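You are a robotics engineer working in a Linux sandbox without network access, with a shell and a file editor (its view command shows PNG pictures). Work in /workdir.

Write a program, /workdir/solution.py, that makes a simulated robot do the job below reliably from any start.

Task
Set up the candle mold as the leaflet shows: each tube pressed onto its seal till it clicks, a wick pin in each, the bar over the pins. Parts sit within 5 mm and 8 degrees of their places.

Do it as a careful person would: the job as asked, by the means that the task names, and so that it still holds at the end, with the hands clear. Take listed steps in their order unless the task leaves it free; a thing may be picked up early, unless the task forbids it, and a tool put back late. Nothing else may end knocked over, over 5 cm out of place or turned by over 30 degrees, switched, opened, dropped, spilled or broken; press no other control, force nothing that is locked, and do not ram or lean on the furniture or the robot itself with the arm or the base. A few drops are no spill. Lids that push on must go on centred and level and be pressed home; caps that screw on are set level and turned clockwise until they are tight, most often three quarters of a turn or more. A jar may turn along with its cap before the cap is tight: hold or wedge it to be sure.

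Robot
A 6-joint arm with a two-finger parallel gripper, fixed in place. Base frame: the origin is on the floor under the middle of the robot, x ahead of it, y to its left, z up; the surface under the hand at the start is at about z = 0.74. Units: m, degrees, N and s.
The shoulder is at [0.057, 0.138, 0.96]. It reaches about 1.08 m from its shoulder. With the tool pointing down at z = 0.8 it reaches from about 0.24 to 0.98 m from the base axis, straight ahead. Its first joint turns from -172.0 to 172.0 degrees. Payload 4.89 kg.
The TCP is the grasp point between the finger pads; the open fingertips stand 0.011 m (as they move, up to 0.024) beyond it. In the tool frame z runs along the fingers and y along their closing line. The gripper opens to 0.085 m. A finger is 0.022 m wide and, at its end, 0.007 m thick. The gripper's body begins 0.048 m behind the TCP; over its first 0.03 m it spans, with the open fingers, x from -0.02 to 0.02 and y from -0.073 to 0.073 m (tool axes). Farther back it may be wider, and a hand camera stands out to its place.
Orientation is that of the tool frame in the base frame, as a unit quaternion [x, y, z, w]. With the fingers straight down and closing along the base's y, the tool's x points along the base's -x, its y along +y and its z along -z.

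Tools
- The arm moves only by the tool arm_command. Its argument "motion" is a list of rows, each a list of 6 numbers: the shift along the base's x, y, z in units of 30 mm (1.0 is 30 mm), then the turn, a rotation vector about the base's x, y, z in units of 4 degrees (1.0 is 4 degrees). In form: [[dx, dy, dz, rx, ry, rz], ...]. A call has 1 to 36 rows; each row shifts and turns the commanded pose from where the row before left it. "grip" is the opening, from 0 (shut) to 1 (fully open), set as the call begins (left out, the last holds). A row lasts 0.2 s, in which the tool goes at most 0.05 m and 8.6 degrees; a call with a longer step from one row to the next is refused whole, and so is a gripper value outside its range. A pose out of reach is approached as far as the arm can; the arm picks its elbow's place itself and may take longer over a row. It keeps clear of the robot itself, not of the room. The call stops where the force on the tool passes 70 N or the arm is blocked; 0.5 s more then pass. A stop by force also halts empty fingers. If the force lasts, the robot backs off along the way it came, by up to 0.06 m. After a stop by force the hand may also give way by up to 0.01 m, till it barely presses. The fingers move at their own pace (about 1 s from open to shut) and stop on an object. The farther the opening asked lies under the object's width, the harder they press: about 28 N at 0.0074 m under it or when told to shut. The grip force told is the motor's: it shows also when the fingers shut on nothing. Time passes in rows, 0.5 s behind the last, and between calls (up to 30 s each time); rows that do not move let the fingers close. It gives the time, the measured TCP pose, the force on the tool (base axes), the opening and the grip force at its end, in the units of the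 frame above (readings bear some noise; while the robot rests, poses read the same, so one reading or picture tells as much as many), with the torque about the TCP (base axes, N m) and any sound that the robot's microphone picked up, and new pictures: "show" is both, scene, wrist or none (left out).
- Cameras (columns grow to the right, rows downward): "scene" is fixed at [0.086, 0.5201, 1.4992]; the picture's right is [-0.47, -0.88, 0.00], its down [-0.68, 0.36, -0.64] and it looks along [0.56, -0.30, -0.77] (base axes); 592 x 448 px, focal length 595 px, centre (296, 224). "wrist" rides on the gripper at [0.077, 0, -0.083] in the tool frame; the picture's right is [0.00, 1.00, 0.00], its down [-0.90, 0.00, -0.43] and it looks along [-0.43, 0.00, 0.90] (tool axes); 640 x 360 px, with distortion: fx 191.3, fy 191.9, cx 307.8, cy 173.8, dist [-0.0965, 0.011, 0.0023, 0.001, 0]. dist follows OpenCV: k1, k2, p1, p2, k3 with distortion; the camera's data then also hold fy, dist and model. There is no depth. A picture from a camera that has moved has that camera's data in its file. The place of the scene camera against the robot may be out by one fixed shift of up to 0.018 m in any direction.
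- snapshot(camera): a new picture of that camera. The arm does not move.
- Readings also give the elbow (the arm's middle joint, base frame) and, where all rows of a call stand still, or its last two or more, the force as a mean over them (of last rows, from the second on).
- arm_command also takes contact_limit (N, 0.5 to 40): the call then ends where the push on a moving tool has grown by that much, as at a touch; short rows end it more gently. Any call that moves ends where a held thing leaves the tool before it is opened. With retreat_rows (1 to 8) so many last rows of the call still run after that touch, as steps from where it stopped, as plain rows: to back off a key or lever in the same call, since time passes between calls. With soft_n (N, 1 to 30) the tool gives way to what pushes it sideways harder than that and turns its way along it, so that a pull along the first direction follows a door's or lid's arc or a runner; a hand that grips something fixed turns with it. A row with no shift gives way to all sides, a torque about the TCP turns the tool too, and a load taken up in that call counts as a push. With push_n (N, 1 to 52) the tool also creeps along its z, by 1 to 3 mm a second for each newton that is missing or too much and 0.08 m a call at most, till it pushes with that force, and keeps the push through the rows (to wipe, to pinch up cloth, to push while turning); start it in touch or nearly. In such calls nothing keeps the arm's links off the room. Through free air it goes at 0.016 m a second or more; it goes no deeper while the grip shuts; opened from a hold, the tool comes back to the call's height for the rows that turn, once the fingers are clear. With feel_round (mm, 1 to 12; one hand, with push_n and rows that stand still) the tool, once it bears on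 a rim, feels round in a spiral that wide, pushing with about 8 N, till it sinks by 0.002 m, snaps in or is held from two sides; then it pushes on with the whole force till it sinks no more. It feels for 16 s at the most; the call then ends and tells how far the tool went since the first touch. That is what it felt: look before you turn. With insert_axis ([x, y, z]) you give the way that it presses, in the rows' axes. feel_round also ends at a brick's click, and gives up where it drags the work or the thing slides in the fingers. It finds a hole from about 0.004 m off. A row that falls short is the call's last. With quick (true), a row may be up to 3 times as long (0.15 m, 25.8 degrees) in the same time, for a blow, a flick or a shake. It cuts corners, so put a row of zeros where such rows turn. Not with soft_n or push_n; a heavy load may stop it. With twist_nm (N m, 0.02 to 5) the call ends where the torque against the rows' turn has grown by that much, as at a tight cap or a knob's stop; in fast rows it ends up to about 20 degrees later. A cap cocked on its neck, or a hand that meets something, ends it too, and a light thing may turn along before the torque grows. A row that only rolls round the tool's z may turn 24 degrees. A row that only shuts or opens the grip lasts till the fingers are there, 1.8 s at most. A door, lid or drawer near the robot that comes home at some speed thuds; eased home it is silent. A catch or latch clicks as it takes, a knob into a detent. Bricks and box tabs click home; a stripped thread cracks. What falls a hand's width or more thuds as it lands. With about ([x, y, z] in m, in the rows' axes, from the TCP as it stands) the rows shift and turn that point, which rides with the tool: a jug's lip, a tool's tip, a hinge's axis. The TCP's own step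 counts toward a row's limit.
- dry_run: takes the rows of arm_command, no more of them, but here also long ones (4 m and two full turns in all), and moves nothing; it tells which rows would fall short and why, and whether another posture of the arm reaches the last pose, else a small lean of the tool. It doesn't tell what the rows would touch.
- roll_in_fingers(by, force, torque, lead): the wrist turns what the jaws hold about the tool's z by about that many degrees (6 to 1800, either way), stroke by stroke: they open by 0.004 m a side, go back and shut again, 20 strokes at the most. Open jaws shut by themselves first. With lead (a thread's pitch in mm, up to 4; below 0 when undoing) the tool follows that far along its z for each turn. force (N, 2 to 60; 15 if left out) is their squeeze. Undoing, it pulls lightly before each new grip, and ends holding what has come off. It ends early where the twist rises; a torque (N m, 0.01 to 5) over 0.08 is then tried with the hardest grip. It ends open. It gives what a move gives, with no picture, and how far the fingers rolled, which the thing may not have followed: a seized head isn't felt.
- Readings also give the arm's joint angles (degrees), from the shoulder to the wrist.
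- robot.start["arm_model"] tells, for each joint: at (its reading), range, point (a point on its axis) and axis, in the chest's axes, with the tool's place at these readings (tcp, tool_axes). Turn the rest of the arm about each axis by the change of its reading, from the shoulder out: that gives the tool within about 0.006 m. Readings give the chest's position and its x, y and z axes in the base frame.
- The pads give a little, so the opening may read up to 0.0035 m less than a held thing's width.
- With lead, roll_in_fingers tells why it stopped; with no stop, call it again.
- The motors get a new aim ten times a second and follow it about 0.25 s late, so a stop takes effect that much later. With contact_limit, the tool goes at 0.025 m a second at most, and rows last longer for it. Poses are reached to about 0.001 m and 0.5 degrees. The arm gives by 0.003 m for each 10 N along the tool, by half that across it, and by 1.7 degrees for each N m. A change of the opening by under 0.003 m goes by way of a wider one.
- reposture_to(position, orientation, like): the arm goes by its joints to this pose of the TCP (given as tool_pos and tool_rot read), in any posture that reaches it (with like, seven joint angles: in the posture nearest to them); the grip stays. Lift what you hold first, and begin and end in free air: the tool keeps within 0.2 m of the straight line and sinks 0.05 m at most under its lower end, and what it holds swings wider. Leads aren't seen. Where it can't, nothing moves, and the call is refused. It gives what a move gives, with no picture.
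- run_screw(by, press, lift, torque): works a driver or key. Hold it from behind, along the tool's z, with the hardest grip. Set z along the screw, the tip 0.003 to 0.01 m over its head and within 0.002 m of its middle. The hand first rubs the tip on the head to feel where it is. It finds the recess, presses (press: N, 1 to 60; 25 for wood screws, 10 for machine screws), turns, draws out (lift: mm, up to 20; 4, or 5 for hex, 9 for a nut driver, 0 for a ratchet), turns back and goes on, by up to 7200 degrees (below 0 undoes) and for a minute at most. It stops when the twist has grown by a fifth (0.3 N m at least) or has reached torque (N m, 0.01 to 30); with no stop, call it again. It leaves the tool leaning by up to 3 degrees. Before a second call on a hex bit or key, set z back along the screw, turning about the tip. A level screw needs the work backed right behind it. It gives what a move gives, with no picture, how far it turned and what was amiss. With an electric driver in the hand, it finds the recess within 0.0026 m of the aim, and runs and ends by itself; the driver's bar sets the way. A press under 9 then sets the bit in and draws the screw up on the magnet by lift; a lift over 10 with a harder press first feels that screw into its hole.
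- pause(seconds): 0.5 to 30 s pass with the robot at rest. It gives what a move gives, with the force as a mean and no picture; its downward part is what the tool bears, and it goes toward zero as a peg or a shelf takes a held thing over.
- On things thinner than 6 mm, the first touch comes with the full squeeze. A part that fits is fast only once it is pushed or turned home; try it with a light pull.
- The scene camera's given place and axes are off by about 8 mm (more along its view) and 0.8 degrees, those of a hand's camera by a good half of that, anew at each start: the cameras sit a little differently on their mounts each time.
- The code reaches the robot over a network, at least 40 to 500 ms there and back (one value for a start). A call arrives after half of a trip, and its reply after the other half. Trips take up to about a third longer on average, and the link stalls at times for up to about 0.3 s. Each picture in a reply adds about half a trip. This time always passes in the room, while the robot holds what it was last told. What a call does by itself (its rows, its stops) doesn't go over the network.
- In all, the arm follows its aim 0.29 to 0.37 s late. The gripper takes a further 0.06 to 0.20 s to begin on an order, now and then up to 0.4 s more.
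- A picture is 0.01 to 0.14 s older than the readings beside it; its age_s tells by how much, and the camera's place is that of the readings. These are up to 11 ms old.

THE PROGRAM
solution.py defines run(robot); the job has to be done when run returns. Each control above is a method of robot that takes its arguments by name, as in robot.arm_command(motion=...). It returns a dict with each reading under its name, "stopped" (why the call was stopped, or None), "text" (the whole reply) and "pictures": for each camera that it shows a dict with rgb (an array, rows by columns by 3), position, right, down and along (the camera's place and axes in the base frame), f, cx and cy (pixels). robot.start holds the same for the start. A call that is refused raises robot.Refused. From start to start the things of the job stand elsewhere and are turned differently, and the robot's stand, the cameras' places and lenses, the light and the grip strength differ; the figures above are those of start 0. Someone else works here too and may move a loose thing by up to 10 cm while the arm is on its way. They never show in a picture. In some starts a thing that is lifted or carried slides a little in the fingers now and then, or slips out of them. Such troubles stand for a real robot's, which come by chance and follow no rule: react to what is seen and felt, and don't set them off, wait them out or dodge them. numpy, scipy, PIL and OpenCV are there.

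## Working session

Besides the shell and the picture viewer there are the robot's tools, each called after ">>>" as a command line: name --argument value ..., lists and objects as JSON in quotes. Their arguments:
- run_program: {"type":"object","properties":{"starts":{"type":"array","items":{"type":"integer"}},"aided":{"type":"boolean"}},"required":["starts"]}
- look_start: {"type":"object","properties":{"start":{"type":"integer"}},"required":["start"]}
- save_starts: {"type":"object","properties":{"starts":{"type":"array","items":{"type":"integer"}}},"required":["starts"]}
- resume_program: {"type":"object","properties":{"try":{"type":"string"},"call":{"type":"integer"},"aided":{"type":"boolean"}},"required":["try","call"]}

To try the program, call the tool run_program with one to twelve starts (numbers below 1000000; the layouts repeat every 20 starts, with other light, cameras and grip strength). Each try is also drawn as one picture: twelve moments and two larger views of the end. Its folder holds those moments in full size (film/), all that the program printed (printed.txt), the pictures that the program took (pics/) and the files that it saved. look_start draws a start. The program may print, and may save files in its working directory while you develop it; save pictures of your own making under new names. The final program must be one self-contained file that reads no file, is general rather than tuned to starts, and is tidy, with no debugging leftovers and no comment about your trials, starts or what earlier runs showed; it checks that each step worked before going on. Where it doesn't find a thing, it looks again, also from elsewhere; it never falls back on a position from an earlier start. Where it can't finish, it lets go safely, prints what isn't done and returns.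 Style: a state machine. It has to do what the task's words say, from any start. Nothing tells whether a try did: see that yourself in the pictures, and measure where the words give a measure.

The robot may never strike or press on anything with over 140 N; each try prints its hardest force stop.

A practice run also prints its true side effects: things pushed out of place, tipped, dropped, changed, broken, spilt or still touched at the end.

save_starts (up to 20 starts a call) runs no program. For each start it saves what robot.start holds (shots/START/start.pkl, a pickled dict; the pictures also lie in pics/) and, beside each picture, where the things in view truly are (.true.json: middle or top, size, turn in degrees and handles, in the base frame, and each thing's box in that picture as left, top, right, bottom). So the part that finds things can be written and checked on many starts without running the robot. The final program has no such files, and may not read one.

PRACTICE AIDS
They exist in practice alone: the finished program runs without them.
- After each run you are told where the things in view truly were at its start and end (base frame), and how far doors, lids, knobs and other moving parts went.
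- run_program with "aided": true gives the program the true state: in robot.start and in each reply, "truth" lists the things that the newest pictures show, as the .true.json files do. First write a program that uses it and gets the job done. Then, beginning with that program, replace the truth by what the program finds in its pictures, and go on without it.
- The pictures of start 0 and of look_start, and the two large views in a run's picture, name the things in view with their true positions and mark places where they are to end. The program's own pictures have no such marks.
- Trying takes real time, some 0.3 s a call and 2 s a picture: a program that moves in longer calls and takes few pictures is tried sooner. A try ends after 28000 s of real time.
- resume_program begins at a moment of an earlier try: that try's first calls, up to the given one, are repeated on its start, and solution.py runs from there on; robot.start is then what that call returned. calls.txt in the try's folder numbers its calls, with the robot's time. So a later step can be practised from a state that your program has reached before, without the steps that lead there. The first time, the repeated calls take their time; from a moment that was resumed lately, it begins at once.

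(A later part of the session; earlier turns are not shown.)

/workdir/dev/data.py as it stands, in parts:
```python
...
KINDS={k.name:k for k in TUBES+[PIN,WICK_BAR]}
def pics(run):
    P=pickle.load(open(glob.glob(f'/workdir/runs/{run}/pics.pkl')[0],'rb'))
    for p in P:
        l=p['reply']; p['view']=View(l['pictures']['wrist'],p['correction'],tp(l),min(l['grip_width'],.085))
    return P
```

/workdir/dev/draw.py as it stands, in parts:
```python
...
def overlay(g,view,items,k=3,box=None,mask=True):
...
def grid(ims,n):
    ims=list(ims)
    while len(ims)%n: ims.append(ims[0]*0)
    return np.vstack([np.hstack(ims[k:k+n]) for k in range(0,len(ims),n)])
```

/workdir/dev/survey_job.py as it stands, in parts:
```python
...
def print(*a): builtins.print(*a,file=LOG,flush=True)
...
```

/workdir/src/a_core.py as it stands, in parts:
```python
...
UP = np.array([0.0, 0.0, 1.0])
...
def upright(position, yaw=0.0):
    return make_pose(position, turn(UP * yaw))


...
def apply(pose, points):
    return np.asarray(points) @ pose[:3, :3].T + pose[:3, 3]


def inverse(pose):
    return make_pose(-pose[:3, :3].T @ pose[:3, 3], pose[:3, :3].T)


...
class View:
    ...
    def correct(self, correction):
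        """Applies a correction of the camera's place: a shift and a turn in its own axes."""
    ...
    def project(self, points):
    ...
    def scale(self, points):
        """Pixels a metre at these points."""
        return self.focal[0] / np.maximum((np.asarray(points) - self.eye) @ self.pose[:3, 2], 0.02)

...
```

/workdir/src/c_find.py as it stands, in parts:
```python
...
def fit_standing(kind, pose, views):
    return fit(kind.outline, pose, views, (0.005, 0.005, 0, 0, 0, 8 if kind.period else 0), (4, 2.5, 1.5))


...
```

```bash
cd /workdir && cat src/c_find.py src/d_space.py src/e_arm.py
```

```text
# ---------------------------------------------------------------- the parts

@dataclass(eq=False)
class Kind:
    """A kind of part. period: the turn after which it looks the same, 0 for any turn.

    loops: its convex pieces as (corners, height). sure: the shares of its first two edges that must show.
    """
    name: str
    outline: object
    loops: list
    period: float
    width: float
    height: float
    sure: tuple


TUBES = [Kind(f"{shape} tube", tube_outline(shape), [(polygon(min(SIDES[shape], 12), FLANGE_WIDTH, 0), TUBE_HEIGHT)],
              period, TUBE_WIDTH, TUBE_HEIGHT, (0.55, 0.55)) for shape, period in zip(SHAPES, (0, 90, 60))]
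PIN = Kind("wick pin", pin_outline, [(polygon(8, FOOT_WIDTH, 0), FOOT_HEIGHT), (polygon(6, ROD_WIDTH, 0), PIN_HEIGHT)],
           0, ROD_WIDTH, PIN_HEIGHT, (0.45, 0.45))
WICK_BAR = Kind("wick bar", bar_outline, [(rectangle(*BAR[:2], 0), BAR[2])], 180, BAR[1], BAR[2], (0.6, 0.4))


@dataclass(eq=False)
class Part:
    kind: Kind
    pose: np.ndarray
    quality: float = 1.0


def is_sure(kind, match):
    return match.seen[0] > 0.25 and (match.found[:2] > kind.sure).all()


def likely_places(kind, views, frame, extent, count):
    """Upright poses around a frame where the kind's first edge lies on steps of colour in the pictures."""
    cell = 0.002
    edge = kind.outline(UP)[0]
    xs, ys = (np.arange(-half, half, cell) for half in extent)
    points = apply(frame, np.stack(np.broadcast_arrays(xs, ys[:, None], edge.points[0, 2]), -1))
    slopes, weights = np.zeros((2, len(ys), len(xs)), np.float32), np.zeros((len(ys), len(xs)), np.float32)
    for view in views:
        pixels = view.project(points).astype(np.float32)
        level = cv2.remap(view.rgb @ np.float32(edge.mixes[0]), pixels, None, cv2.INTER_LINEAR)
        slope = np.array(np.gradient(cv2.GaussianBlur(level, (0, 0), 0.7)))[::-1]
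        weight = view.shows(pixels) * np.clip(view.scale(points) / 250 - 0.7, 0, 1)
        slopes += weight * slope / (np.hypot(*slope) + 0.5 * edge.contrast)
        weights += weight
    slopes /= np.maximum(weights, 0.5)
    size = int(np.linalg.norm(edge.points[:, :2], axis=1).max() / cell) + 3
    yaws = np.arange(0, kind.period or 1, 150 / size)
    scores = np.zeros((len(yaws), len(ys), len(xs)), np.float32)
    for score, yaw in zip(scores, yaws):
        spots = np.round(edge.points @ turn(UP * yaw).T / cell).astype(int) + size
        inward = np.cross(UP, edge.tangents) @ turn(UP * yaw).T
        for slope, component in zip(slopes, inward.T):
            kernel = np.zeros((2 * size + 1, 2 * size + 1), np.float32)
            np.add.at(kernel, (spots[:, 1], spots[:, 0]), component / len(spots))
            score += cv2.filter2D(slope, -1, kernel, borderType=cv2.BORDER_CONSTANT)
    best, best_yaw = scores.max(0), yaws[scores.argmax(0)]
    peaks = np.argwhere((best == maximum_filter(best, 15)) & (best > 0.3))
    peaks = sorted(peaks, key=lambda peak: -best[tuple(peak)])[:count]
    return [frame @ upright([xs[j], ys[i], 0], best_yaw[i, j]) for i, j in peaks]


def fit_standing(kind, pose, views):
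    return fit(kind.outline, pose, views, (0.005, 0.005, 0, 0, 0, 8 if kind.period else 0), (4, 2.5, 1.5))


def find_standing(kinds, views, frame, extent, may_stand):
    """The parts that stand upright around a frame, the best fitting first, no two in one place."""
    offers = []
    for kind in kinds:
        for pose in filter(may_stand, likely_places(kind, views, frame, extent, 9 if kind is PIN else 4)):
            match = fit_standing(kind, pose, views)
            if is_sure(kind, match):
                offers.append(Part(kind, match.pose, match.found[:2].mean()))
    parts = []
    for offer in sorted(offers, key=lambda offer: -offer.quality):
        alike = sum(part.kind is offer.kind for part in parts)
        if alike < (3 if offer.kind is PIN else 1) and all(apart(part.pose, offer.pose) > 0.02 for part in parts):
            parts.append(offer)
    return parts


def fit_held(kind, hold, view):
    """Where a part sits in the fingers now, given where it sat before. Both are poses in the tool frame.

    Between flat pads it can only slide along them and swing about their closing line.
    """
    def attempt(x, z, swing, freedom, reaches):
        guess = view.tool @ make_pose([x, 0, z], turn([0, swing, 0])) @ hold
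        return fit(kind.outline, guess, [view], freedom, reaches, view.tool[:3, :3], view.tool[:3, 3])

    def quality(match):
        return (match.found * match.seen).mean()

    kept = attempt(0, 0, 0, (0.0005, 0.0005, 0.0005, 0.3, 1.0, 0.5), (2.5, 1.5, 1.5))
    if not (is_sure(kind, kept) and kept.found.mean() > 0.7):
        guesses = itertools.product((-0.004, 0, 0.004), (0, 0.006, 0.012), (-14, -7, 0, 7, 14))
        slid = max((attempt(*guess, (0.004, 0.0005, 0.004, 0.3, 5, 0.5), (8, 5, 3, 1.5)) for guess in guesses), key=quality)
        kept = slid if quality(slid) > quality(kept) + 0.05 else kept
    return inverse(view.tool) @ kept.pose if is_sure(kind, kept) else None


# ---------------------------------------------------------------- room for the hand

class Prism:
    """An obstacle: a convex loop of corners, counter-clockwise in its frame, drawn up to a height."""

    def __init__(self, pose, corners, height):
        self.to_local = inverse(pose)
        self.low, self.high = corners[0, 2], corners[0, 2] + height
        sides = np.roll(corners, -1, 0) - corners
        self.normals = unit(sides[:, 1::-1] * [1, -1])
        self.offsets = (self.normals * corners[:, :2]).sum(1)
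        self.corners = apply(pose, np.vstack([corners, corners + UP * height]))

    def distance(self, points):
        local = apply(self.to_local, points)
        across = (local[:, :2] @ self.normals.T - self.offsets).max(1)
        along = np.maximum(self.low - local[:, 2], local[:, 2] - self.high)
        return np.hypot(np.maximum(across, 0), np.maximum(along, 0)) + np.minimum(np.maximum(across, along), 0)


def slab(top):
    """Everything below a height."""
    return Prism(np.eye(4), rectangle(6, 6, 0), top)


def leaflet_prism(pose, left, right):
    """The leaflet's wedge, drawn out between two places along its lower edge."""
    _, depth, height = LEAFLET
    profile = np.array([[-0.005, 0, 0], [depth, 0, 0], [depth, height + 0.004, 0], [LEAFLET_LEAN - 0.005, height + 0.004, 0]])
    return Prism(pose @ make_pose([left, 0, 0], np.roll(np.eye(3), 1, 0)), profile, right - left)


def prisms_of(part):
    return [Prism(part.pose, corners, height) for corners, height in part.kind.loops]


def spheres_of(kind, hold):
    """Spheres in the tool frame that fill a held part."""
    cell = 0.009
    centres = []
    for corners, height in kind.loops:
        ring = trace(corners * max(1 - cell / np.linalg.norm(corners[:, 1], np.inf) / 2, 0.1), cell).points
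        centres += [ring + UP * z for z in np.linspace(cell / 2, max(height - cell / 2, cell / 2), int(height / 0.015) + 1)]
        centres.append(ring / 2 + UP * cell / 2)
    centres = apply(hold, np.vstack(centres))
    return np.c_[centres, np.full(len(centres), 0.6 * cell)]


def glide(start, end, spin=None, stride=0.03, swivel=6.0):
    """The poses of a straight move that eases in and out. spin: its whole turn about the vertical."""
    spin = wrap(yaw_of(end) - yaw_of(start)) if spin is None else spin
    shift, lean = end[:3, 3] - start[:3, 3], turn_between(start, upright(np.zeros(3), -spin) @ end)
    length = max(np.linalg.norm(shift) / stride, (abs(spin) + np.linalg.norm(lean)) / swivel)
    count = int(length) + 3 if length > 0.3 else 1
    speeds = np.minimum(np.minimum(np.arange(count) + 1, count - np.arange(count)), 3)
    return [make_pose(start[:3, 3] + t * shift, turn(UP * spin * t) @ turn(lean * t) @ start[:3, :3])
            for t in np.cumsum(speeds) / speeds.sum()]


class Space:
    """Tells how much room the arm and the hand, with what it carries, have among obstacles."""
    AMPLE = 0.03

    def __init__(self, kinematics, obstacles, opening, load=np.zeros((0, 4))):
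        self.kinematics, self.obstacles = kinematics, obstacles
        self.spheres = np.vstack([hand_spheres(opening), load])

    def room(self, poses):
        """The least gap at each tool pose, up to AMPLE; -1 where the pose is out of reach."""
        poses = np.asarray(poses).reshape(-1, 4, 4)
        reached, _, _, links = self.kinematics.solve(poses)
        centres = self.spheres[:, :3] @ poses[:, :3, :3].transpose(0, 2, 1) + poses[:, None, :3, 3]
        centres = np.concatenate([centres, links[..., :3]], 1)
        radii = np.broadcast_to(np.r_[self.spheres[:, 3], links[0, :, 3]], centres.shape[:2])
        gaps = np.full(radii.shape, self.AMPLE)
        lows, highs = (centres + sign * (radii[..., None] + self.AMPLE) for sign in (-1, 1))
        for obstacle in self.obstacles:
            near = ((lows < obstacle.corners.max(0)) & (highs > obstacle.corners.min(0))).all(-1)
            gaps[near] = np.minimum(gaps[near], obstacle.distance(centres[near]) - radii[near])
        return np.where(reached, gaps.min(1), -1)

    def spin(self, start, end):
        """The turn about the vertical between two poses that keeps the last joint within its range."""
        _, swing, roll, _ = self.kinematics.solve([start, end])
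        by_joints = np.diff(swing - roll)[0]
        return by_joints + wrap(yaw_of(end) - yaw_of(start) - by_joints)

    def passes(self, start, end, margin):
        """Whether a straight move keeps the margin. Going up or down it may be as tight as at its lower end."""
        room = self.room([start, *glide(start, end, self.spin(start, end), stride=0.012, swivel=5)])
        if apart(start, end) < 0.004 and np.linalg.norm(turn_between(start, end)) < 3:
            margin = min(margin, room[0 if start[2, 3] < end[2, 3] else -1] - 0.003)
        return room.min() >= max(margin, -0.5)

    def route(self, start, end, hubs=(), stride=0.03):
        """The poses of a short way with room to spare: up, across, perhaps by way of a hub, and down. Or None."""
        ways = [[start, end]]
        for z in np.arange(max(start[2, 3], end[2, 3]), 1.2, 0.015):
            first, last = at_height(start, z), at_height(end, z)
            ways.append([start, first, last, end])
            for over in (np.r_[hub[:2], z] for hub in hubs):
                ways.append([start, first, make_pose(over, start[:3, :3]), make_pose(over, end[:3, :3]), last, end])
        ways.sort(key=lambda way: np.linalg.norm(np.diff(way, axis=0)[:, :3, 3], axis=1).sum())
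        for margin, way in itertools.product((0.016, 0.009, 0.004), ways):
            legs = [(a, b) for a, b in zip(way, way[1:]) if not np.allclose(a, b)]
            if all(self.passes(a, b, margin) for a, b in sorted(legs, key=lambda leg: -apart(*leg))):
                return [pose for a, b in legs for pose in glide(a, b, self.spin(a, b), stride)] + [end]
        return None


# ---------------------------------------------------------------- the robot

class Arm:
    """Sends the tool through lists of poses and keeps the newest readings."""
    ROWS = 36

    def __init__(self, robot):
        self.robot, self.reply = robot, robot.start
        self.aim = self.pose
        self.correction = np.zeros(6)
        self.sounds = []

    @property
    def pose(self):
        return make_pose(self.reply["tool_pos"], Rotation.from_quat(self.reply["tool_rot"]).as_matrix())

    @property
    def opening(self):
        return float(np.clip(self.reply["grip_width"], 0, FULL_OPENING))

    def follow(self, poses, **options):
        """Goes through the poses, one a row, and tells whether it got to the last unhindered."""
        for first in range(0, len(poses), self.ROWS):
            chunk = poses[first:first + self.ROWS]
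            rows = [np.r_[(b[:3, 3] - a[:3, 3]) / 0.03, turn_between(a, b) / 4].tolist()
                    for a, b in zip([self.aim, *chunk], chunk)]
            self.reply = self.robot.arm_command(motion=rows, **options)
            self.sounds.append(str(self.reply.get("heard") or ""))
            self.aim = self.pose if self.reply["stopped"] else chunk[-1]
            if self.reply["stopped"]:
                return False
        return True

    def shift(self, shift, stride=0.012, **options):
        return self.follow(glide(self.aim, shifted(self.aim, shift), stride=stride), **options)

    def settle(self, goal, tolerance=0.0006):
        """Takes out what the tool is off a pose nearby. The joints stick a little, so it goes by part of the error."""
        shift, lean = goal[:3, 3] - self.aim[:3, 3], turn_between(self.aim, goal)
        if (np.linalg.norm(shift) > 0.0003 or np.linalg.norm(lean) > 0.2) and not self.creep(goal):
            return False
        for _ in range(6):
            shift, lean = goal[:3, 3] - self.pose[:3, 3], turn_between(self.pose, goal)
            if np.linalg.norm(shift * [1, 1, 0.4]) < tolerance and np.linalg.norm(lean) < 0.5:
                break
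            if not self.follow(glide(self.aim, make_pose(self.aim[:3, 3] + 0.6 * shift, turn(lean / 2) @ self.aim[:3, :3]))):
                return False
        self.aim = goal
        return True

    def creep(self, goal, force=5):
        """Goes slowly toward a pose, and tells whether it got there without a touch."""
        return self.follow(glide(self.aim, goal, stride=0.005, swivel=3), contact_limit=force)

    def grip(self, opening):
        self.follow([self.aim], grip=opening / FULL_OPENING)

    def look(self):
        """A new picture of the hand camera, with the arm at rest."""
        self.follow([self.aim], show="wrist")
        return View(self.reply["pictures"]["wrist"], self.correction, self.pose, self.opening)
```

```bash
cd /workdir && cat src/f_job.py dev/trace.py dev/data.py dev/draw.py dev/sum.sh
```

```text
# ---------------------------------------------------------------- the job

WORK_AREA = (0.46, 0.34)
FINGER_PLAY = 0.018
TRIES = 6


class State(enum.Enum):
    FIND_BASE = enum.auto()
    CALIBRATE = enum.auto()
    CHOOSE = enum.auto()
    SEARCH = enum.auto()
    APPROACH = enum.auto()
    GRIP = enum.auto()
    CARRY = enum.auto()
    SEAT = enum.auto()
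    RELEASE = enum.auto()
    RECOVER = enum.auto()
    INSPECT = enum.auto()
    GIVE_UP = enum.auto()
    END = enum.auto()


@dataclass(eq=False)
class Step(Part):
    """A part in the place where it belongs."""
    words: str = ""
    stage: int = 0
    done: bool = False
    tries: int = 0


def grips_for(kind):
    """Tool poses in a part's frame that grip it from above, each with a cost."""
    for pitch in (0, 12, -12, 24, -24, 36, -36):
        if kind is not WICK_BAR:
            yield abs(pitch) / 24, tool_pose(UP * (kind.height - (0.005 if kind is PIN else 0.010)), 0, pitch)
        elif pitch > -30:
            fingers = tool_pose(np.zeros(3), 0, pitch)[:3, :3]
            tip = fingers[:, 2] * finger_reach(kind.width)
            for along in (0, 0.04, -0.04, 0.085, -0.085):
                position = np.array([along, 0, 0.003 + 0.011 * abs(fingers[2, 0])]) - tip
                yield abs(pitch) / 12 + abs(along) / 0.04, make_pose(position, fingers)


def crowding(room):
    return np.where(room > 0.002, (np.maximum(0.022 - room, 0) / 0.006) ** 2, np.inf)


class Job:
    """The state machine. Each state is a method that returns the next state."""

    def __init__(self, robot):
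        self.robot, self.arm, self.kinematics = robot, Arm(robot), Kinematics(robot.start)
        self.base, self.views = None, []
        self.fixed, self.hubs = [slab(TABLE_Z + LEAFLET[2])], []
        self.steps, self.loose = [], []
        self.step = self.part = self.hold = None
        self.searches = 0

    def run(self):
        state = State.FIND_BASE
        while state is not State.END:
            state = getattr(self, state.name.lower())()

    # ------------------------------------------------------------ moving and looking

    def space(self, opening, without=(), hold=None):
        """The room among the known things, for the hand alone or with the part held like this."""
        parts = [part for part in self.loose + [step for step in self.steps if step.done] if part not in without]
        obstacles = self.fixed + [prism for part in parts for prism in prisms_of(part)]
        return Space(self.kinematics, obstacles, opening, *([] if hold is None else [spheres_of(self.part.kind, hold)]))

    def airspace(self):
        """The room for the empty, open hand above all parts, wherever they may have been moved."""
        space = self.space(FULL_OPENING)
        space.obstacles.append(slab(TABLE_Z + PIN_HEIGHT))
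        return space

    def fly(self, goal):
        way = self.airspace().route(self.arm.aim, goal, self.hubs)
        return way is not None and self.arm.follow(way, grip=1.0)

    def look_at(self, point, height, yaw, pitch=0.0):
        """A picture of a point from about this height above it, as a list that is empty where there is no way."""
        rotation = tool_pose(np.zeros(3), yaw, pitch)[:3, :3]
        sight = rotation @ [-0.2, 0, 1]
        best = point + sight * height / sight[2] - rotation @ CAMERA_IN_TOOL
        shifts = np.arange(-0.24, 0.25, 0.04)
        offers = sorted(itertools.product(shifts, shifts, (0, 0.03, 0.06, 0.12), (0, -25, 25)),
                        key=lambda offer: np.linalg.norm(np.multiply(offer, (1, 1, 2, 0.002))))
        space = self.airspace()
        poses = (tool_pose(best + offer[:3], yaw + offer[3], pitch) for offer in offers)
        for pose in itertools.islice((pose for pose in poses if space.room(pose)[0] > 0.025), 3):
            if self.fly(pose):
                return [self.arm.look()]
        return []

    def bearing(self, point):
        """The tool's yaw over a point that leaves the last joint in the middle of its range."""
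        return self.kinematics.solve(tool_pose(point, 0))[1][0]

    def overview(self, places, height, about=0.0):
        """Pictures of places in the base's frame, with their long side along the base."""
        yaw = self.bearing(self.base[:3, 3])
        yaw += wrap(yaw_of(self.base) + 90 - yaw, 180) + about
        return [view for x, y in places for view in self.look_at(apply(self.base, [x, y, 0]), height, yaw)]

    def may_stand(self, pose):
        """Whether a loose part can stand here: off the base and the leaflet."""
        return all(prism.distance(apply(pose, [UP * 0.005]))[0] > 0.004 for prism in self.fixed)

    def notice(self, views, centre, extent):
        """Finds the loose parts around a centre and brings the list of them up to date. Gives those that it saw."""
        kinds = {step.kind: None for step in self.steps if not step.done}
        frame = make_pose([*centre[:2], self.base[2, 3]], self.base[:3, :3])
        seen = find_standing(kinds, views, frame, extent, self.may_stand)
        unseen = list(self.loose)
        for part in sorted(seen, key=lambda part: min([apart(part.pose, old.pose) for old in self.loose], default=0)):
            alike = [old for old in unseen if old.kind is part.kind]
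            old = min(alike, key=lambda old: apart(old.pose, part.pose), default=None)
            wanted = sum(step.kind is part.kind and not step.done for step in self.steps)
            complete = sum(other.kind is part.kind for other in self.loose) >= wanted
            if old is not None and (complete or apart(old.pose, part.pose) < 0.03):
                old.pose = part.pose
                unseen.remove(old)
            elif not complete:
                self.loose.append(part)
        return [part for part in self.loose if part not in unseen]

    # ------------------------------------------------------------ planning

    def best_turn(self, kind, pose, grip, space, rise):
        """Of the tool poses that grip a part at this pose alike, the cost and pose of the roomiest to come down to."""
        turns = np.arange(0, 360, kind.period or 15)
        tools = np.array([pose @ upright(np.zeros(3), angle) @ grip for angle in turns])
        room = np.min([space.room([shifted(tool, UP * z) for tool in tools]) for z in np.arange(0, rise + 0.02, 0.02)], 0)
        roll, roll_now = self.kinematics.solve(tools)[2], self.kinematics.solve(self.arm.aim)[2]
        costs = crowding(room) + np.abs(roll - roll_now) / 400
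        return costs.min(), tools[costs.argmin()]

    def pick_turn(self, part, grip):
        rise = self.base[2, 3] + PIN_HEIGHT + 0.035 - (part.pose @ grip)[2, 3]
        return self.best_turn(part.kind, part.pose, grip, self.space(part.kind.width + FINGER_PLAY, [part]), rise)

    def place_turn(self, part, step, grip):
        below = [other for other in self.steps if other.stage == 0 < step.stage]
        space = self.space(part.kind.width + FINGER_PLAY, [part, *below])
        return self.best_turn(part.kind, step.pose, grip, space, self.lead_in(step))

    def lead_in(self, step):
        """How far above its place a part is clear of what it goes on or in."""
        return (SEAL_HEIGHT, TUBE_HEIGHT - SEAL_HEIGHT, SEAL_HEIGHT + PIN_HEIGHT - TUBE_HEIGHT)[step.stage]

    def plan(self, part, step):
        """The cost and the tool pose of the best grip for taking a part to a step's place."""
        best = np.inf, None
        for cost, grip in sorted(grips_for(part.kind), key=lambda offer: offer[0]):
            if cost < best[0]:
                at_part, tool = self.pick_turn(part, grip)
                if cost + at_part < best[0]:
                    best = min(best, (cost + at_part + self.place_turn(part, step, grip)[0], tool), key=lambda b: b[0])
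        return best

    # ------------------------------------------------------------ states

    def find_base(self):
        """Gets the base into the hand camera's picture, from above everything on the table."""
        hint = find_base(View(self.robot.start["pictures"]["scene"]))
        self.arm.shift(UP * max(TABLE_Z + LEAFLET[2] + 0.045 - self.arm.pose[2, 3], 0))
        points = [] if hint is None else [hint[:3, 3]]
        points += [turn(UP * angle) @ [0.65, 0, TABLE_Z] for angle in (0, 30, 60, 90, -30, -60, -90)]
        for point in points:
            for view in self.look_at(point, 0.40, self.bearing(point)):
                self.base = find_base(view)
                if self.base is not None:
                    self.views = [view]
                    return State.CALIBRATE
        return self.fail("the mold's base was not found")

    def mark_leaflet(self, slack):
        """Takes the leaflet, the base, and the leaflet's row outside the work area as the fixed obstacles."""
        leaflet = find_leaflet(self.views, self.base)
        if leaflet is None:
            leaflet, slack = self.base @ upright([0, 0.12, 0]), 0.1
        half, row = LEAFLET[0] / 2 + slack, self.base @ upright([0, 0.15, 0])
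        self.fixed = [leaflet_prism(leaflet, -half, half), leaflet_prism(row, -1, -0.48), leaflet_prism(row, 0.48, 1),
                      Prism(self.base, rectangle(PLATE[0] + 0.04, PLATE[1], 0), PLATE[2]),
                      Prism(self.base, rectangle(2 * SEAL_PITCH + SEAL_WIDTH, SEAL_WIDTH, PLATE[2]), SEAL_HEIGHT)]
        self.hubs = [apply(self.base, [x, -0.12, 0]) for x in (0, -0.15, 0.15)]

    def calibrate(self):
        """Fits the base and the hand camera's true place to pictures from all round, then finds the parts in them."""
        self.views += self.overview([(-0.2, -0.03), (0.2, -0.03)], 0.40)
        self.mark_leaflet(0.06)
        middle = self.base[:3, 3]
        for about, pitch in ((-125, 0), (-75, 20), (-25, -20), (25, 20), (75, -20), (125, 0)):
            self.views += self.look_at(middle, 0.25, self.bearing(middle) + about, pitch)
        match = fit(base_outline, self.base, self.views, (0.02, 0.02, 0.01, 0, 0, 5), (14, 10, 6, 4, 2, 1.5, 1.5),
                    camera_freedom=(0.006, 0.006, 0.006, 0.5, 0.5, 0.5))
        if match.found[:3].min() < 0.8 or len(self.views) < 6:
            self.searches += 1
            return State.FIND_BASE if self.searches < 3 else self.fail("the base's pictures do not agree")
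        self.base, self.arm.correction, self.searches = match.pose, match.correction, 0
        self.mark_leaflet(0.004)
        seals = [self.base @ upright(seal_offset(shape) + UP * PLATE[2]) for shape in SHAPES]
        self.steps = [Step(kind, seal, words=f"the {kind.name} on its seal") for kind, seal in zip(TUBES, seals)]
        self.steps += [Step(PIN, shifted(seal, UP * SEAL_HEIGHT), words=f"a wick pin in the {kind.name}", stage=1)
                       for kind, seal in zip(TUBES, seals)]
        self.steps.append(Step(WICK_BAR, shifted(seals[1], UP * TUBE_HEIGHT), words="the bar over the pins", stage=2))
        self.notice(self.views, middle, WORK_AREA)
        return State.CHOOSE

    def choose(self):
        """Takes up the step of the first unfinished stage whose part is easiest to get at."""
        waiting = [step for step in self.steps if not step.done]
        if not waiting:
            return State.INSPECT
        due = [step for step in waiting if step.stage == waiting[0].stage]
        if waiting[0].kind is PIN:
            due = due[:1]
        offers = [(self.plan(part, step)[0] + step.tries, part, step)
                  for step in due for part in self.loose if part.kind is step.kind and step.tries < TRIES]
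        cost, self.part, self.step = min(offers, key=lambda offer: offer[0], default=(np.inf, None, None))
        if cost == np.inf:
            return State.SEARCH
        self.step.tries += 1
        self.searches = 0
        return State.APPROACH

    def search(self):
        """Looks over the whole work area again, each time from elsewhere."""
        rounds = (([(-0.2, -0.03), (0, -0.03), (0.2, -0.03)], 0.33, 0),
                  ([(0.25, 0.08), (0.2, -0.18), (-0.2, -0.18), (-0.25, 0.08)], 0.28, 180),
                  ([(-0.3, 0), (-0.1, 0.06), (0.1, 0.06), (0.3, 0), (0, -0.22)], 0.26, 90))
        if self.searches == len(rounds):
            return self.fail("no part for the next step was found that the hand can take")
        views = self.overview(*rounds[self.searches])
        self.searches += 1
        self.notice(views, self.base[:3, 3], WORK_AREA)
        return State.CHOOSE

    def approach(self):
        """Comes over the part and makes sure that it and its neighbours still stand where they were seen."""
        for _ in range(4):
            tool = self.plan(self.part, self.step)[1]
            if tool is None:
                return State.CHOOSE
            hover = at_height(tool, self.base[2, 3] + PIN_HEIGHT + 0.035)
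            if not self.fly(hover):
                return State.RECOVER
            before = [(part, part.pose) for part in self.loose]
            if self.part not in self.notice([self.arm.look()], self.part.pose[:3, 3], (0.16, 0.16)):
                self.loose.remove(self.part)
                return State.SEARCH
            if len(before) == len(self.loose) and all(apart(part.pose, pose) < 0.008 for part, pose in before):
                self.hold = inverse(tool) @ dict(before)[self.part]
                return State.GRIP
        return State.CHOOSE

    def tool_on_part(self):
        """The tool pose that grips the part as planned, turned as near as may be to how the tool stands."""
        kind, pose = self.part.kind, self.part.pose
        off = wrap(yaw_of(self.arm.aim @ self.hold) - yaw_of(pose))
        return pose @ upright(np.zeros(3), off - wrap(off, kind.period) if kind.period else off) @ inverse(self.hold)

    def grip(self):
        """Comes down round the part, looks once more, shuts the fingers and lifts it off the table."""
        arm, kind = self.arm, self.part.kind
        arm.grip(kind.width + FINGER_PLAY)
        tool = self.tool_on_part()
        over = shifted(tool, UP * (self.part.pose[2, 3] + kind.height + 0.032 - tool[2, 3]))
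        if not (arm.follow(glide(arm.aim, over, stride=0.015)) and arm.settle(over, 0.001)):
            return State.RECOVER
        for goal in (over, tool):
            if goal is tool and not arm.creep(self.tool_on_part()):
                return State.RECOVER
            match = fit_standing(kind, self.part.pose, [arm.look()])
            if not is_sure(kind, match) or apart(match.pose, self.part.pose) > 0.005:
                return State.RECOVER
            self.part.pose = match.pose
        if not arm.settle(self.tool_on_part()):
            return State.RECOVER
        arm.grip(0)
        if not self.holding():
            return State.RECOVER
        self.hold = inverse(arm.pose) @ fit_standing(kind, self.part.pose, [arm.look()]).pose
        return State.CARRY if arm.shift(UP * 0.012, stride=0.006) and self.holding() else State.RECOVER

    def holding(self):
        return abs(self.arm.opening - self.part.kind.width) < (0.002 if self.part.kind is PIN else 0.004)

    def measure_hold(self):
        """Looks where the part sits in the fingers, and tells whether it is still there."""
        hold = fit_held(self.part.kind, self.hold, self.arm.look()) if self.holding() else None
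        self.hold = self.hold if hold is None else hold
        return self.holding()

    def carry(self):
        """Takes the part to a little above its place, by a way that has room for the hand and the part."""
        if not self.measure_hold():
            return State.RECOVER
        tool = self.place_turn(self.part, self.step, inverse(self.hold))[1]
        hover = shifted(tool, UP * (self.lead_in(self.step) + 0.022))
        way = self.space(self.part.kind.width, [self.part], self.hold).route(self.arm.aim, hover, self.hubs, 0.025)
        if way is None or not self.arm.follow(way) or not self.holding():
            return State.RECOVER
        self.part.pose = self.step.pose
        return State.SEAT

    def line_up(self, height):
        """Sets the held part this high above its place."""
        self.part.pose = shifted(self.step.pose, UP * height)
        return self.arm.settle(self.tool_on_part())

    def height_left(self):
        return (self.arm.pose @ self.hold)[2, 3] - self.step.pose[2, 3]

    def lower(self, height, force):
        """Lowers the part toward this height above its place, and tells whether it met something on the way."""
        return not self.arm.creep(shifted(self.arm.aim, UP * (height - self.height_left())), force)

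    def seat(self):
        """Lines the part up by sight and sets it in by touch; where it lands too high, lifts it and looks again."""
        lead_in = self.lead_in(self.step)
        for _ in range(4):
            for height in (lead_in + 0.014, lead_in + 0.005):
                if not self.measure_hold():
                    return State.RECOVER
                self.line_up(height)
            if self.press_on() if self.step.stage == 0 else self.slide_home(lead_in):
                return State.RELEASE
            if not self.holding():
                break
            self.arm.shift(UP * (lead_in + 0.018 - self.height_left()))
        return State.RECOVER

    def press_on(self):
        """Presses a tube down till it clicks and stands on the plate."""
        self.arm.sounds.clear()
        for force in (12, 28):
            self.lower(-0.012, force)
            if any(self.arm.sounds):
                return self.holding()
        return False

    def slide_home(self, lead_in):
        """Lowers a pin into its tube, or the bar onto the pins, till it rests."""
        for height in (lead_in - 0.012, 0.005):
            if self.lower(height, 2.5):
                return self.holding() and self.height_left() < 0.018 and self.part.kind is PIN
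            self.line_up(height)
        return self.lower(-0.012, 2.5) and self.holding() and self.height_left() < 0.003

    def release(self):
        """Lets go, rises, and checks in a picture that the part is in its place."""
        arm = self.arm
        arm.grip(self.part.kind.width + FINGER_PLAY)
        self.rise()
        self.loose.remove(self.part)
        self.step.done = self.is_in_place(self.step, [arm.look()])
        return State.CHOOSE

    def rise(self):
        """Takes the hand straight up till the fingers are above all parts."""
        return self.arm.shift(UP * max(self.base[2, 3] + 0.165 - self.arm.pose[2, 3], 0), stride=0.015)

    def is_in_place(self, step, views):
        """Whether the pictures show the step's part within 3 mm and 4 degrees of its place."""
        outline = pin_top_outline if step.kind is PIN else step.kind.outline
        match = fit(outline, step.pose, views, (0.002, 0.002, 0, 0, 0, 4 if step.kind.period else 0), (4, 2.5, 1.5))
        log('   in place', _fmt(match), (match.pose-step.pose)[:2,3]*1000)
        return (match.seen[0] > 0.3 and match.found[0] > 0.5 and apart(match.pose, step.pose) < 0.003
                and np.linalg.norm(turn_between(match.pose, step.pose)) < 4)

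    def recover(self):
        """After a miss or a loss: frees the hand and looks where the part is now."""
        self.arm.grip(self.part.kind.width + FINGER_PLAY)
        self.rise()
        self.loose.remove(self.part)
        return State.SEARCH

    def inspect(self):
        self.look_at(self.base[:3, 3], 0.3, self.bearing(self.base[:3, 3]))
        return State.END

    def fail(self, reason):
        print(f"Stopped: {reason}.")
        return State.GIVE_UP

    def give_up(self):
        print("Not done:", "; ".join(step.words for step in self.steps if not step.done) or "the whole job")
        return State.END


def run(robot):
    Job(robot).run()


import pickle as _pickle, time as _time, traceback as _tb
np.set_printoptions(suppress=True, linewidth=200, precision=1)
_LOG = open('log.txt', 'w'); _PICS = []; _J = []
def log(*a): print(*a, file=_LOG, flush=True)
def _ps(p): return '%s y%.1f t%.1f' % (p[:3, 3] * 1000, yaw_of(p), tilt_of(p))
def _fmt(x):
    if isinstance(x, np.ndarray) and x.shape == (4, 4): return _ps(x)
    if isinstance(x, Match): return '%s seen %s found %s' % (_ps(x.pose), (x.seen * 100).round(), (x.found * 100).round())
    if isinstance(x, Kind): return x.name
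    if isinstance(x, Part): return x.kind.name + ' ' + _ps(x.pose)
    if isinstance(x, (list, tuple)): return '[' + ', '.join(map(_fmt, x)) + ']'
    if isinstance(x, View): return 'V'
    if isinstance(x, float): return '%.4f' % x
    return str(x)
def _wrap(cls, name, before=False):
    f = getattr(cls, name)
    def g(self, *a, **k):
        if before:
            j = self; log('== %s t=%s cpu=%.0f' % (name, j.arm.reply['clock'], _time.process_time()), j.step.words if j.step else '')
        r = f(self, *a, **k)
        if not before: log('   %s -> %s' % (name, _fmt(r)))
        return r
    setattr(cls, name, g)
for _s in State:
    if _s is not State.END: _wrap(Job, _s.name.lower(), True)
for _n in ('notice', 'plan', 'is_in_place'): _wrap(Job, _n)
_follow = Arm.follow; _N = [0]
def follow(self, poses, **o):
    r = _follow(self, poses, **o); l = self.reply; _N[0] += (len(poses) + 35) // 36
    if len(poses) > 2 or not r or set(o) - {'show'} or l.get('heard'):
        log('     #%d' % _N[0], len(poses), o, (self.pose[:3, 3] * 1000), 'err', (self.pose - poses[-1])[:3, 3] * 1000, 'F', l['ft_force'], 'g', l['grip_width'], l.get('heard') or '', l['stopped'] or '')
    if l.get('pictures'):
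        j = _J[0]
        _PICS.append(dict(reply={a: b for a, b in l.items() if a not in ('scene', 'wrist')}, call=_N[0], correction=self.correction, hold=j.hold, base=j.base, part=j.part and (j.part.kind.name, j.part.pose), where=[f.name for f in _tb.extract_stack()[-7:-2] if f.name not in 'g run']))
        log('     pic %d #%d' % (len(_PICS) - 1, _N[0]))
        if 'truth' in l and j.part and j.hold is not None:
            T = [t for t in l['truth'] if t['name'].replace(' mold', '') == j.part.kind.name]
            t = min(T, key=lambda t: np.linalg.norm(t['centre'] - self.pose[:3, 3]), default=None)
            if t: log('       true', t['centre'], t['yaw'], t['tilt'], 'in tool', apply(inverse(self.pose), t['centre']) * 1000)
    return r
Arm.follow = follow
_fh = fit_held
def fit_held(kind, hold, view):
    r = _fh(kind, hold, view); c = UP * kind.height / 2
    log('   held', apply(hold, c) * 1000, '->', None if r is None else (apply(r, c) * 1000, turn_between(hold, r)), _fmt(_last[0]).split('seen')[1]); return r
_sure = is_sure; _last = [None]
def is_sure(kind, match):
    _last[0] = match
    if _tb.extract_stack()[-2].name in ('grip', 'is_in_place'): log('   fit', _fmt(match))
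    return _sure(kind, match)
def run(robot):
    j = Job(robot); _J.append(j)
    try: j.run()
    finally: _pickle.dump(_PICS, open('pics.pkl', 'wb'))
import sys,pickle,json,time,glob; sys.path.insert(0,'/workdir/dev')
from draw import *
g=load_src('a_core','b_fit','c_find','d_space'); globals().update(g)
np.set_printoptions(suppress=True,linewidth=200,precision=2)
def tp(l): return make_pose(l['tool_pos'],Rotation.from_quat(l['tool_rot']).as_matrix())
def survey(i):
    d=pickle.load(open(glob.glob(f'/workdir/runs/00[678]_start{i}/survey.pkl')[0],'rb'))
    V=[View(l['pictures']['wrist'],d['correction'],tp(l),l['grip_width']) for t,l in d['log']]
    return d,V,json.load(open(f'/workdir/shots/{i}/pics/000_scene.true.json'))['things']
def truth_of(kind,things):
    key=kind.name.replace(' tube',' mold tube')
    return [upright([*t['centre'][:2],.74],t['yaw']) for t in things if t['name']==key]
KINDS={k.name:k for k in TUBES+[PIN,WICK_BAR]}
def pics(run):
    P=pickle.load(open(glob.glob(f'/workdir/runs/{run}/pics.pkl')[0],'rb'))
    for p in P:
        l=p['reply']; p['view']=View(l['pictures']['wrist'],p['correction'],tp(l),min(l['grip_width'],.085))
    return P
import numpy as np, cv2
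def load_src(*names):
    g={}
    exec(''.join(open(f'/workdir/src/{n}.py').read() for n in names),g)
    return g
def overlay(g,view,items,k=3,box=None,mask=True):
    im=np.clip(view.rgb[...,::-1],0,255).astype(np.uint8).copy()
    im=cv2.resize(im,None,fx=k,fy=k,interpolation=cv2.INTER_CUBIC)
    if mask:
        cs,_=cv2.findContours(cv2.resize(view.clear,None,fx=k,fy=k,interpolation=cv2.INTER_NEAREST),cv2.RETR_LIST,cv2.CHAIN_APPROX_NONE)
        cv2.drawContours(im,cs,-1,(255,255,0),1)
    for outline,pose in items:
        for j,e in enumerate(outline(g['apply'](g['inverse'](pose),view.eye))):
            for p in view.project(g['apply'](pose,e.points)):
                cv2.circle(im,tuple(np.round((p+.5)*k-.5).astype(int)),1,[(255,0,255),(255,0,0),(0,0,255),(0,0,255),(0,255,255)][j%5],-1)
    if box is not None:
        x,y,w,h=box; im=im[y*k:(y+h)*k,x*k:(x+w)*k]
    return im
def grid(ims,n):
    ims=list(ims)
    while len(ims)%n: ims.append(ims[0]*0)
    return np.vstack([np.hstack(ims[k:k+n]) for k in range(0,len(ims),n)])
#!/bin/bash
for f in /workdir/runs/$1*/log.txt; do echo "### $f $(grep -c '== ' $f) states"; grep -E "== (recover|search|give_up)|stopped|thud|is_in_place -> False|None" $f | grep -v "changed by as much" | cut -c1-260 | head -${2:-8}; done
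```

```bash
cd /workdir && grep -E "^==|notice|plan" runs/012_start5/log.txt | cut -c1-420 | head -60; cat shots/5/pics/000_scene.true.json | python -c "
import json,sys
for t in json.load(sys.stdin)['things']: print(t['name'],t['centre'],t['yaw'])"; ls runs/012_start5 runs/012_start5/film
```

```text
== find_base t=0.0 cpu=0 
== calibrate t=5.1 cpu=0 
   notice -> [wick pin [770.5 341.9 738.8] y-45.0 t0.0, wick bar [438.3 281.4 738.8] y106.4 t0.0, wick pin [512.9 151.9 738.8] y-45.0 t0.0, wick pin [631.2  49.4 738.8] y-45.0 t0.0, square tube [585.4 208.1 738.8] y-40.6 t0.0, round tube [583.8 501.1 738.8] y-45.0 t0.0]
== choose t=55.3 cpu=12 
   plan -> [0.0196, [583.8 501.1 803.8] y-30.0 t180.0]
   plan -> [0.0387, [585.4 208.1 803.8] y-40.6 t180.0]
== approach t=55.3 cpu=12 the round tube on its seal
   plan -> [0.0196, [583.8 501.1 803.8] y-30.0 t180.0]
   notice -> [six-sided tube [583.3 501.  738.8] y-4.8 t0.0]
== search t=69.1 cpu=14 the round tube on its seal
   notice -> [wick pin [770.4 342.1 738.8] y-45.0 t0.0, wick bar [438.1 281.6 738.8] y106.5 t0.0, wick pin [512.5 151.8 738.8] y-45.0 t0.0, wick pin [631.3  49.3 738.8] y-45.0 t0.0, square tube [585.5 208.4 738.8] y-40.5 t0.0, round tube [583.9 501.1 738.8] y-45.0 t0.0]
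== choose t=87.1 cpu=19 the round tube on its seal
   plan -> [6.2919, [583.9 501.1 803.8] y180.0 t180.0]
   plan -> [0.0391, [585.5 208.4 803.8] y-130.5 t180.0]
   plan -> [6.1038, [583.3 501.  803.8] y-124.8 t180.0]
== approach t=87.1 cpu=19 the square tube on its seal
   plan -> [0.0391, [585.5 208.4 803.8] y-130.5 t180.0]
   notice -> [wick bar [437.8 281.2 738.8] y106.4 t0.0, wick pin [631.3  49.1 738.8] y-45.0 t0.0, square tube [585.7 208.6 738.8] y-41.0 t0.0]
== grip t=97.2 cpu=21 the square tube on its seal
== carry t=117.1 cpu=21 the square tube on its seal
== seat t=122.2 cpu=21 the square tube on its seal
== release t=133.8 cpu=21 the square tube on its seal
== choose t=139.4 cpu=21 the square tube on its seal
   plan -> [6.3729, [583.9 501.1 803.8] y180.0 t180.0]
   plan -> [6.2238, [583.3 501.  803.8] y-124.8 t180.0]
== approach t=139.4 cpu=22 the six-sided tube on its seal
   plan -> [6.2238, [583.3 501.  803.8] y-124.8 t180.0]
   notice -> [six-sided tube [583.8 500.9 738.8] y-5.3 t0.0]
== grip t=144.2 cpu=24 the six-sided tube on its seal
== carry t=166.0 cpu=24 the six-sided tube on its seal
== seat t=175.2 cpu=24 the six-sided tube on its seal
== release t=187.0 cpu=24 the six-sided tube on its seal
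== choose t=192.7 cpu=24 the six-sided tube on its seal
   plan -> [0.0196, [583.9 501.1 803.8] y150.0 t180.0]
== approach t=192.7 cpu=24 the round tube on its seal
   plan -> [0.0196, [583.9 501.1 803.8] y150.0 t180.0]
   notice -> []
== search t=197.7 cpu=26 the round tube on its seal
   notice -> [wick pin [770.4 341.9 738.8] y-45.0 t0.0, wick bar [438.3 281.4 738.8] y106.5 t0.0, wick pin [512.8 151.8 738.8] y-45.0 t0.0, wick pin [631.4  49.2 738.8] y-45.0 t0.0]
== choose t=214.5 cpu=30 the round tube on its seal
== search t=214.5 cpu=30 
   notice -> [wick pin [770.3 342.  738.8] y-45.0 t0.0, wick bar [438.2 281.4 738.8] y106.4 t0.0, wick pin [512.8 151.8 738.8] y-45.0 t0.0, wick pin [631.2  49.2 738.8] y-45.0 t0.0]
== choose t=254.3 cpu=34 
== search t=254.3 cpu=34 
   notice -> [wick pin [770.2 342.1 738.8] y-45.0 t0.0, wick bar [438.4 281.3 738.8] y106.5 t0.0, wick pin [513.1 151.9 738.8] y-45.0 t0.0, wick pin [631.1  49.4 738.8] y-45.0 t0.0]
== choose t=283.7 cpu=39 
== search t=283.7 cpu=39 
== give_up t=283.7 cpu=39 
wick pin [0.513, 0.151, 0.792] 90.0
wick pin [0.631, 0.049, 0.792] -134.0
wick pin [0.77, 0.341, 0.792] 172.0
wick bar [0.438, 0.281, 0.747] 106.0
round mold tube [0.326, 0.458, 0.777] 142.0
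square mold tube [0.585, 0.207, 0.777] -131.0
six-sided mold tube [0.584, 0.5, 0.777] -5.0
runs/012_start5:
calls.txt
film
film.png
log.txt
pics
pics.pkl
printed.txt
solution.py

runs/012_start5/film:
00_0s.png
01_24s.png
02_42s.png
03_54s.png
04_83s.png
05_110s.png
06_132s.png
07_156s.png
08_187s.png
09_210s.png
10_253s.png
11_284s.png
```

View /workdir/runs/012_start5/film/11_284s.png

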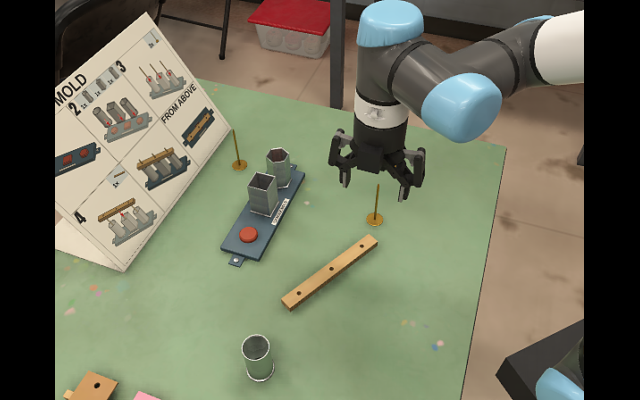

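```bash
cd /workdir && cat > dev/t5.py <<'E'
from data import *
P=pics('012_start5')
V=[p['view'] for p in P[:9]]
base=P[10]['base']; corr=P[10]['correction']
for v in V: v.correct(corr)
true=upright([.326,.458,base[2,3]])
print(apply(inverse(base),true[:3,3]))
ims=[]
for i,p in enumerate(P):
    if i<9 or 'search' in p['where']:
        v=p['view']; v.correct(corr)
        m=fit_standing(KINDS['round tube'],true,[v]); px=v.project(true[:3,3]+UP*.04)
        print(i,p['where'][-3:],px,m.seen,m.found,(m.pose-true)[:2,3]*1000, v.scale(true[:3,3]+UP*.075))
        if m.seen[0]>.3:
            x,y=np.clip(px-40,0,[560,280]).astype(int); ims.append(overlay(g,v,[],3,(x,y,80,80)))
cv2.imwrite('/workdir/v/a.png',grid(ims,5))
E
cd dev && python t5.py
```

```text
[-0.3  -0.13  0.  ]
0 ['find_base', 'look_at'] [445.   -11.42] [0.  0.  0.5] [0. 0. 1.] [-0.92  1.49] 837.6414802485963
1 ['calibrate', 'overview', 'look_at'] [363.39  72.82] [1. 1. 1.] [0.06 1.   0.55] [-0.61  0.85] 664.2383261695974
2 ['calibrate', 'overview', 'look_at'] [552.82  87.18] [1. 1. 1.] [0.19 0.78 0.53] [-1.15  1.24] 671.8214611257217
3 ['calibrate', 'look_at'] [ 67.46 115.08] [1. 1. 1.] [0.69 0.75 0.87] [-2.25  0.61] 1116.6728062230627
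4 ['calibrate', 'look_at'] [167.32 -89.77] [0. 0. 0.] [0. 0. 0.] [0. 0.] 1296.7248133326589
5 ['calibrate', 'look_at'] [-1000. -1000.] [0. 0. 0.] [0. 0. 0.] [0. 0.] 9565.0
6 ['calibrate', 'look_at'] [542.48  23.58] [0.41 0.41 1.  ] [1.   1.   0.86] [-2.47  0.79] 1214.8509361933982
7 ['calibrate', 'look_at'] [455.71 199.39] [1. 1. 1.] [0.06 1.   0.33] [-0.95  0.72] 578.1923730750294
8 ['calibrate', 'look_at'] [352.96 293.71] [1. 1. 1.] [0.   0.   0.47] [-1.96  1.55] 604.6159076812523
10 ['search', 'overview', 'look_at'] [383.52  60.11] [1. 1. 1.] [0.44 1.   0.83] [-0.64  0.66] 880.7294349860593
11 ['search', 'overview', 'look_at'] [508.39  69.56] [1. 1. 1.] [0.41 0.88 0.79] [-1.47  1.86] 888.7136725328213
12 ['search', 'overview', 'look_at'] [618.79  77.85] [0. 0. 1.] [0.  0.  0.8] [-1.5   1.91] 895.4461022849099
30 ['search', 'overview', 'look_at'] [380.83  60.57] [1. 1. 1.] [0.53 1.   0.92] [-0.46  0.78] 879.1883127390882
31 ['search', 'overview', 'look_at'] [508.61  68.21] [1. 1. 1.] [0.41 0.84 0.71] [-1.19  1.29] 893.6957364631462
32 ['search', 'overview', 'look_at'] [618.16  76.37] [0. 0. 1.] [0.  0.  0.8] [-1.62  1.74] 899.8592226286083
33 ['search', 'overview', 'look_at'] [ 58.36 236.75] [1. 1. 1.] [0.47 1.   0.67] [-2.61  1.28] 624.3865947181791
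34 ['search', 'overview', 'look_at'] [-22.5  106.75] [0. 0. 1.] [0.   0.   0.93] [-2.21  2.79] 997.0590996257829
35 ['search', 'overview', 'look_at'] [204.68  62.27] [1. 1. 1.] [0.91 1.   0.92] [-0.53  0.88] 1086.2102625560112
36 ['search', 'overview', 'look_at'] [330.8  247.57] [1. 1. 1.] [0.72 0.94 0.93] [-1.14  0.27] 632.0775320541323
37 ['search', 'overview', 'look_at'] [417.06 129.38] [1. 1. 1.] [0.75 0.78 1.  ] [-1.29  0.2 ] 1006.1388168254472
38 ['search', 'overview', 'look_at'] [421.39 248.9 ] [0. 0. 0.] [0. 0. 0.] [0. 0.] 687.0363982001307
39 ['search', 'overview', 'look_at'] [395.52 311.83] [0.19 0.22 1.  ] [0.   0.   0.33] [-2.24  0.71] 522.9429002368813
40 ['search', 'overview', 'look_at'] [357.7  349.45] [0. 0. 1.] [0. 0. 0.] [0. 0.] 421.74697420848787
41 ['search', 'overview', 'look_at'] [264.24 287.18] [1. 1. 1.] [0.34 0.97 1.  ] [-0.6   2.44] 592.0709231994067
```

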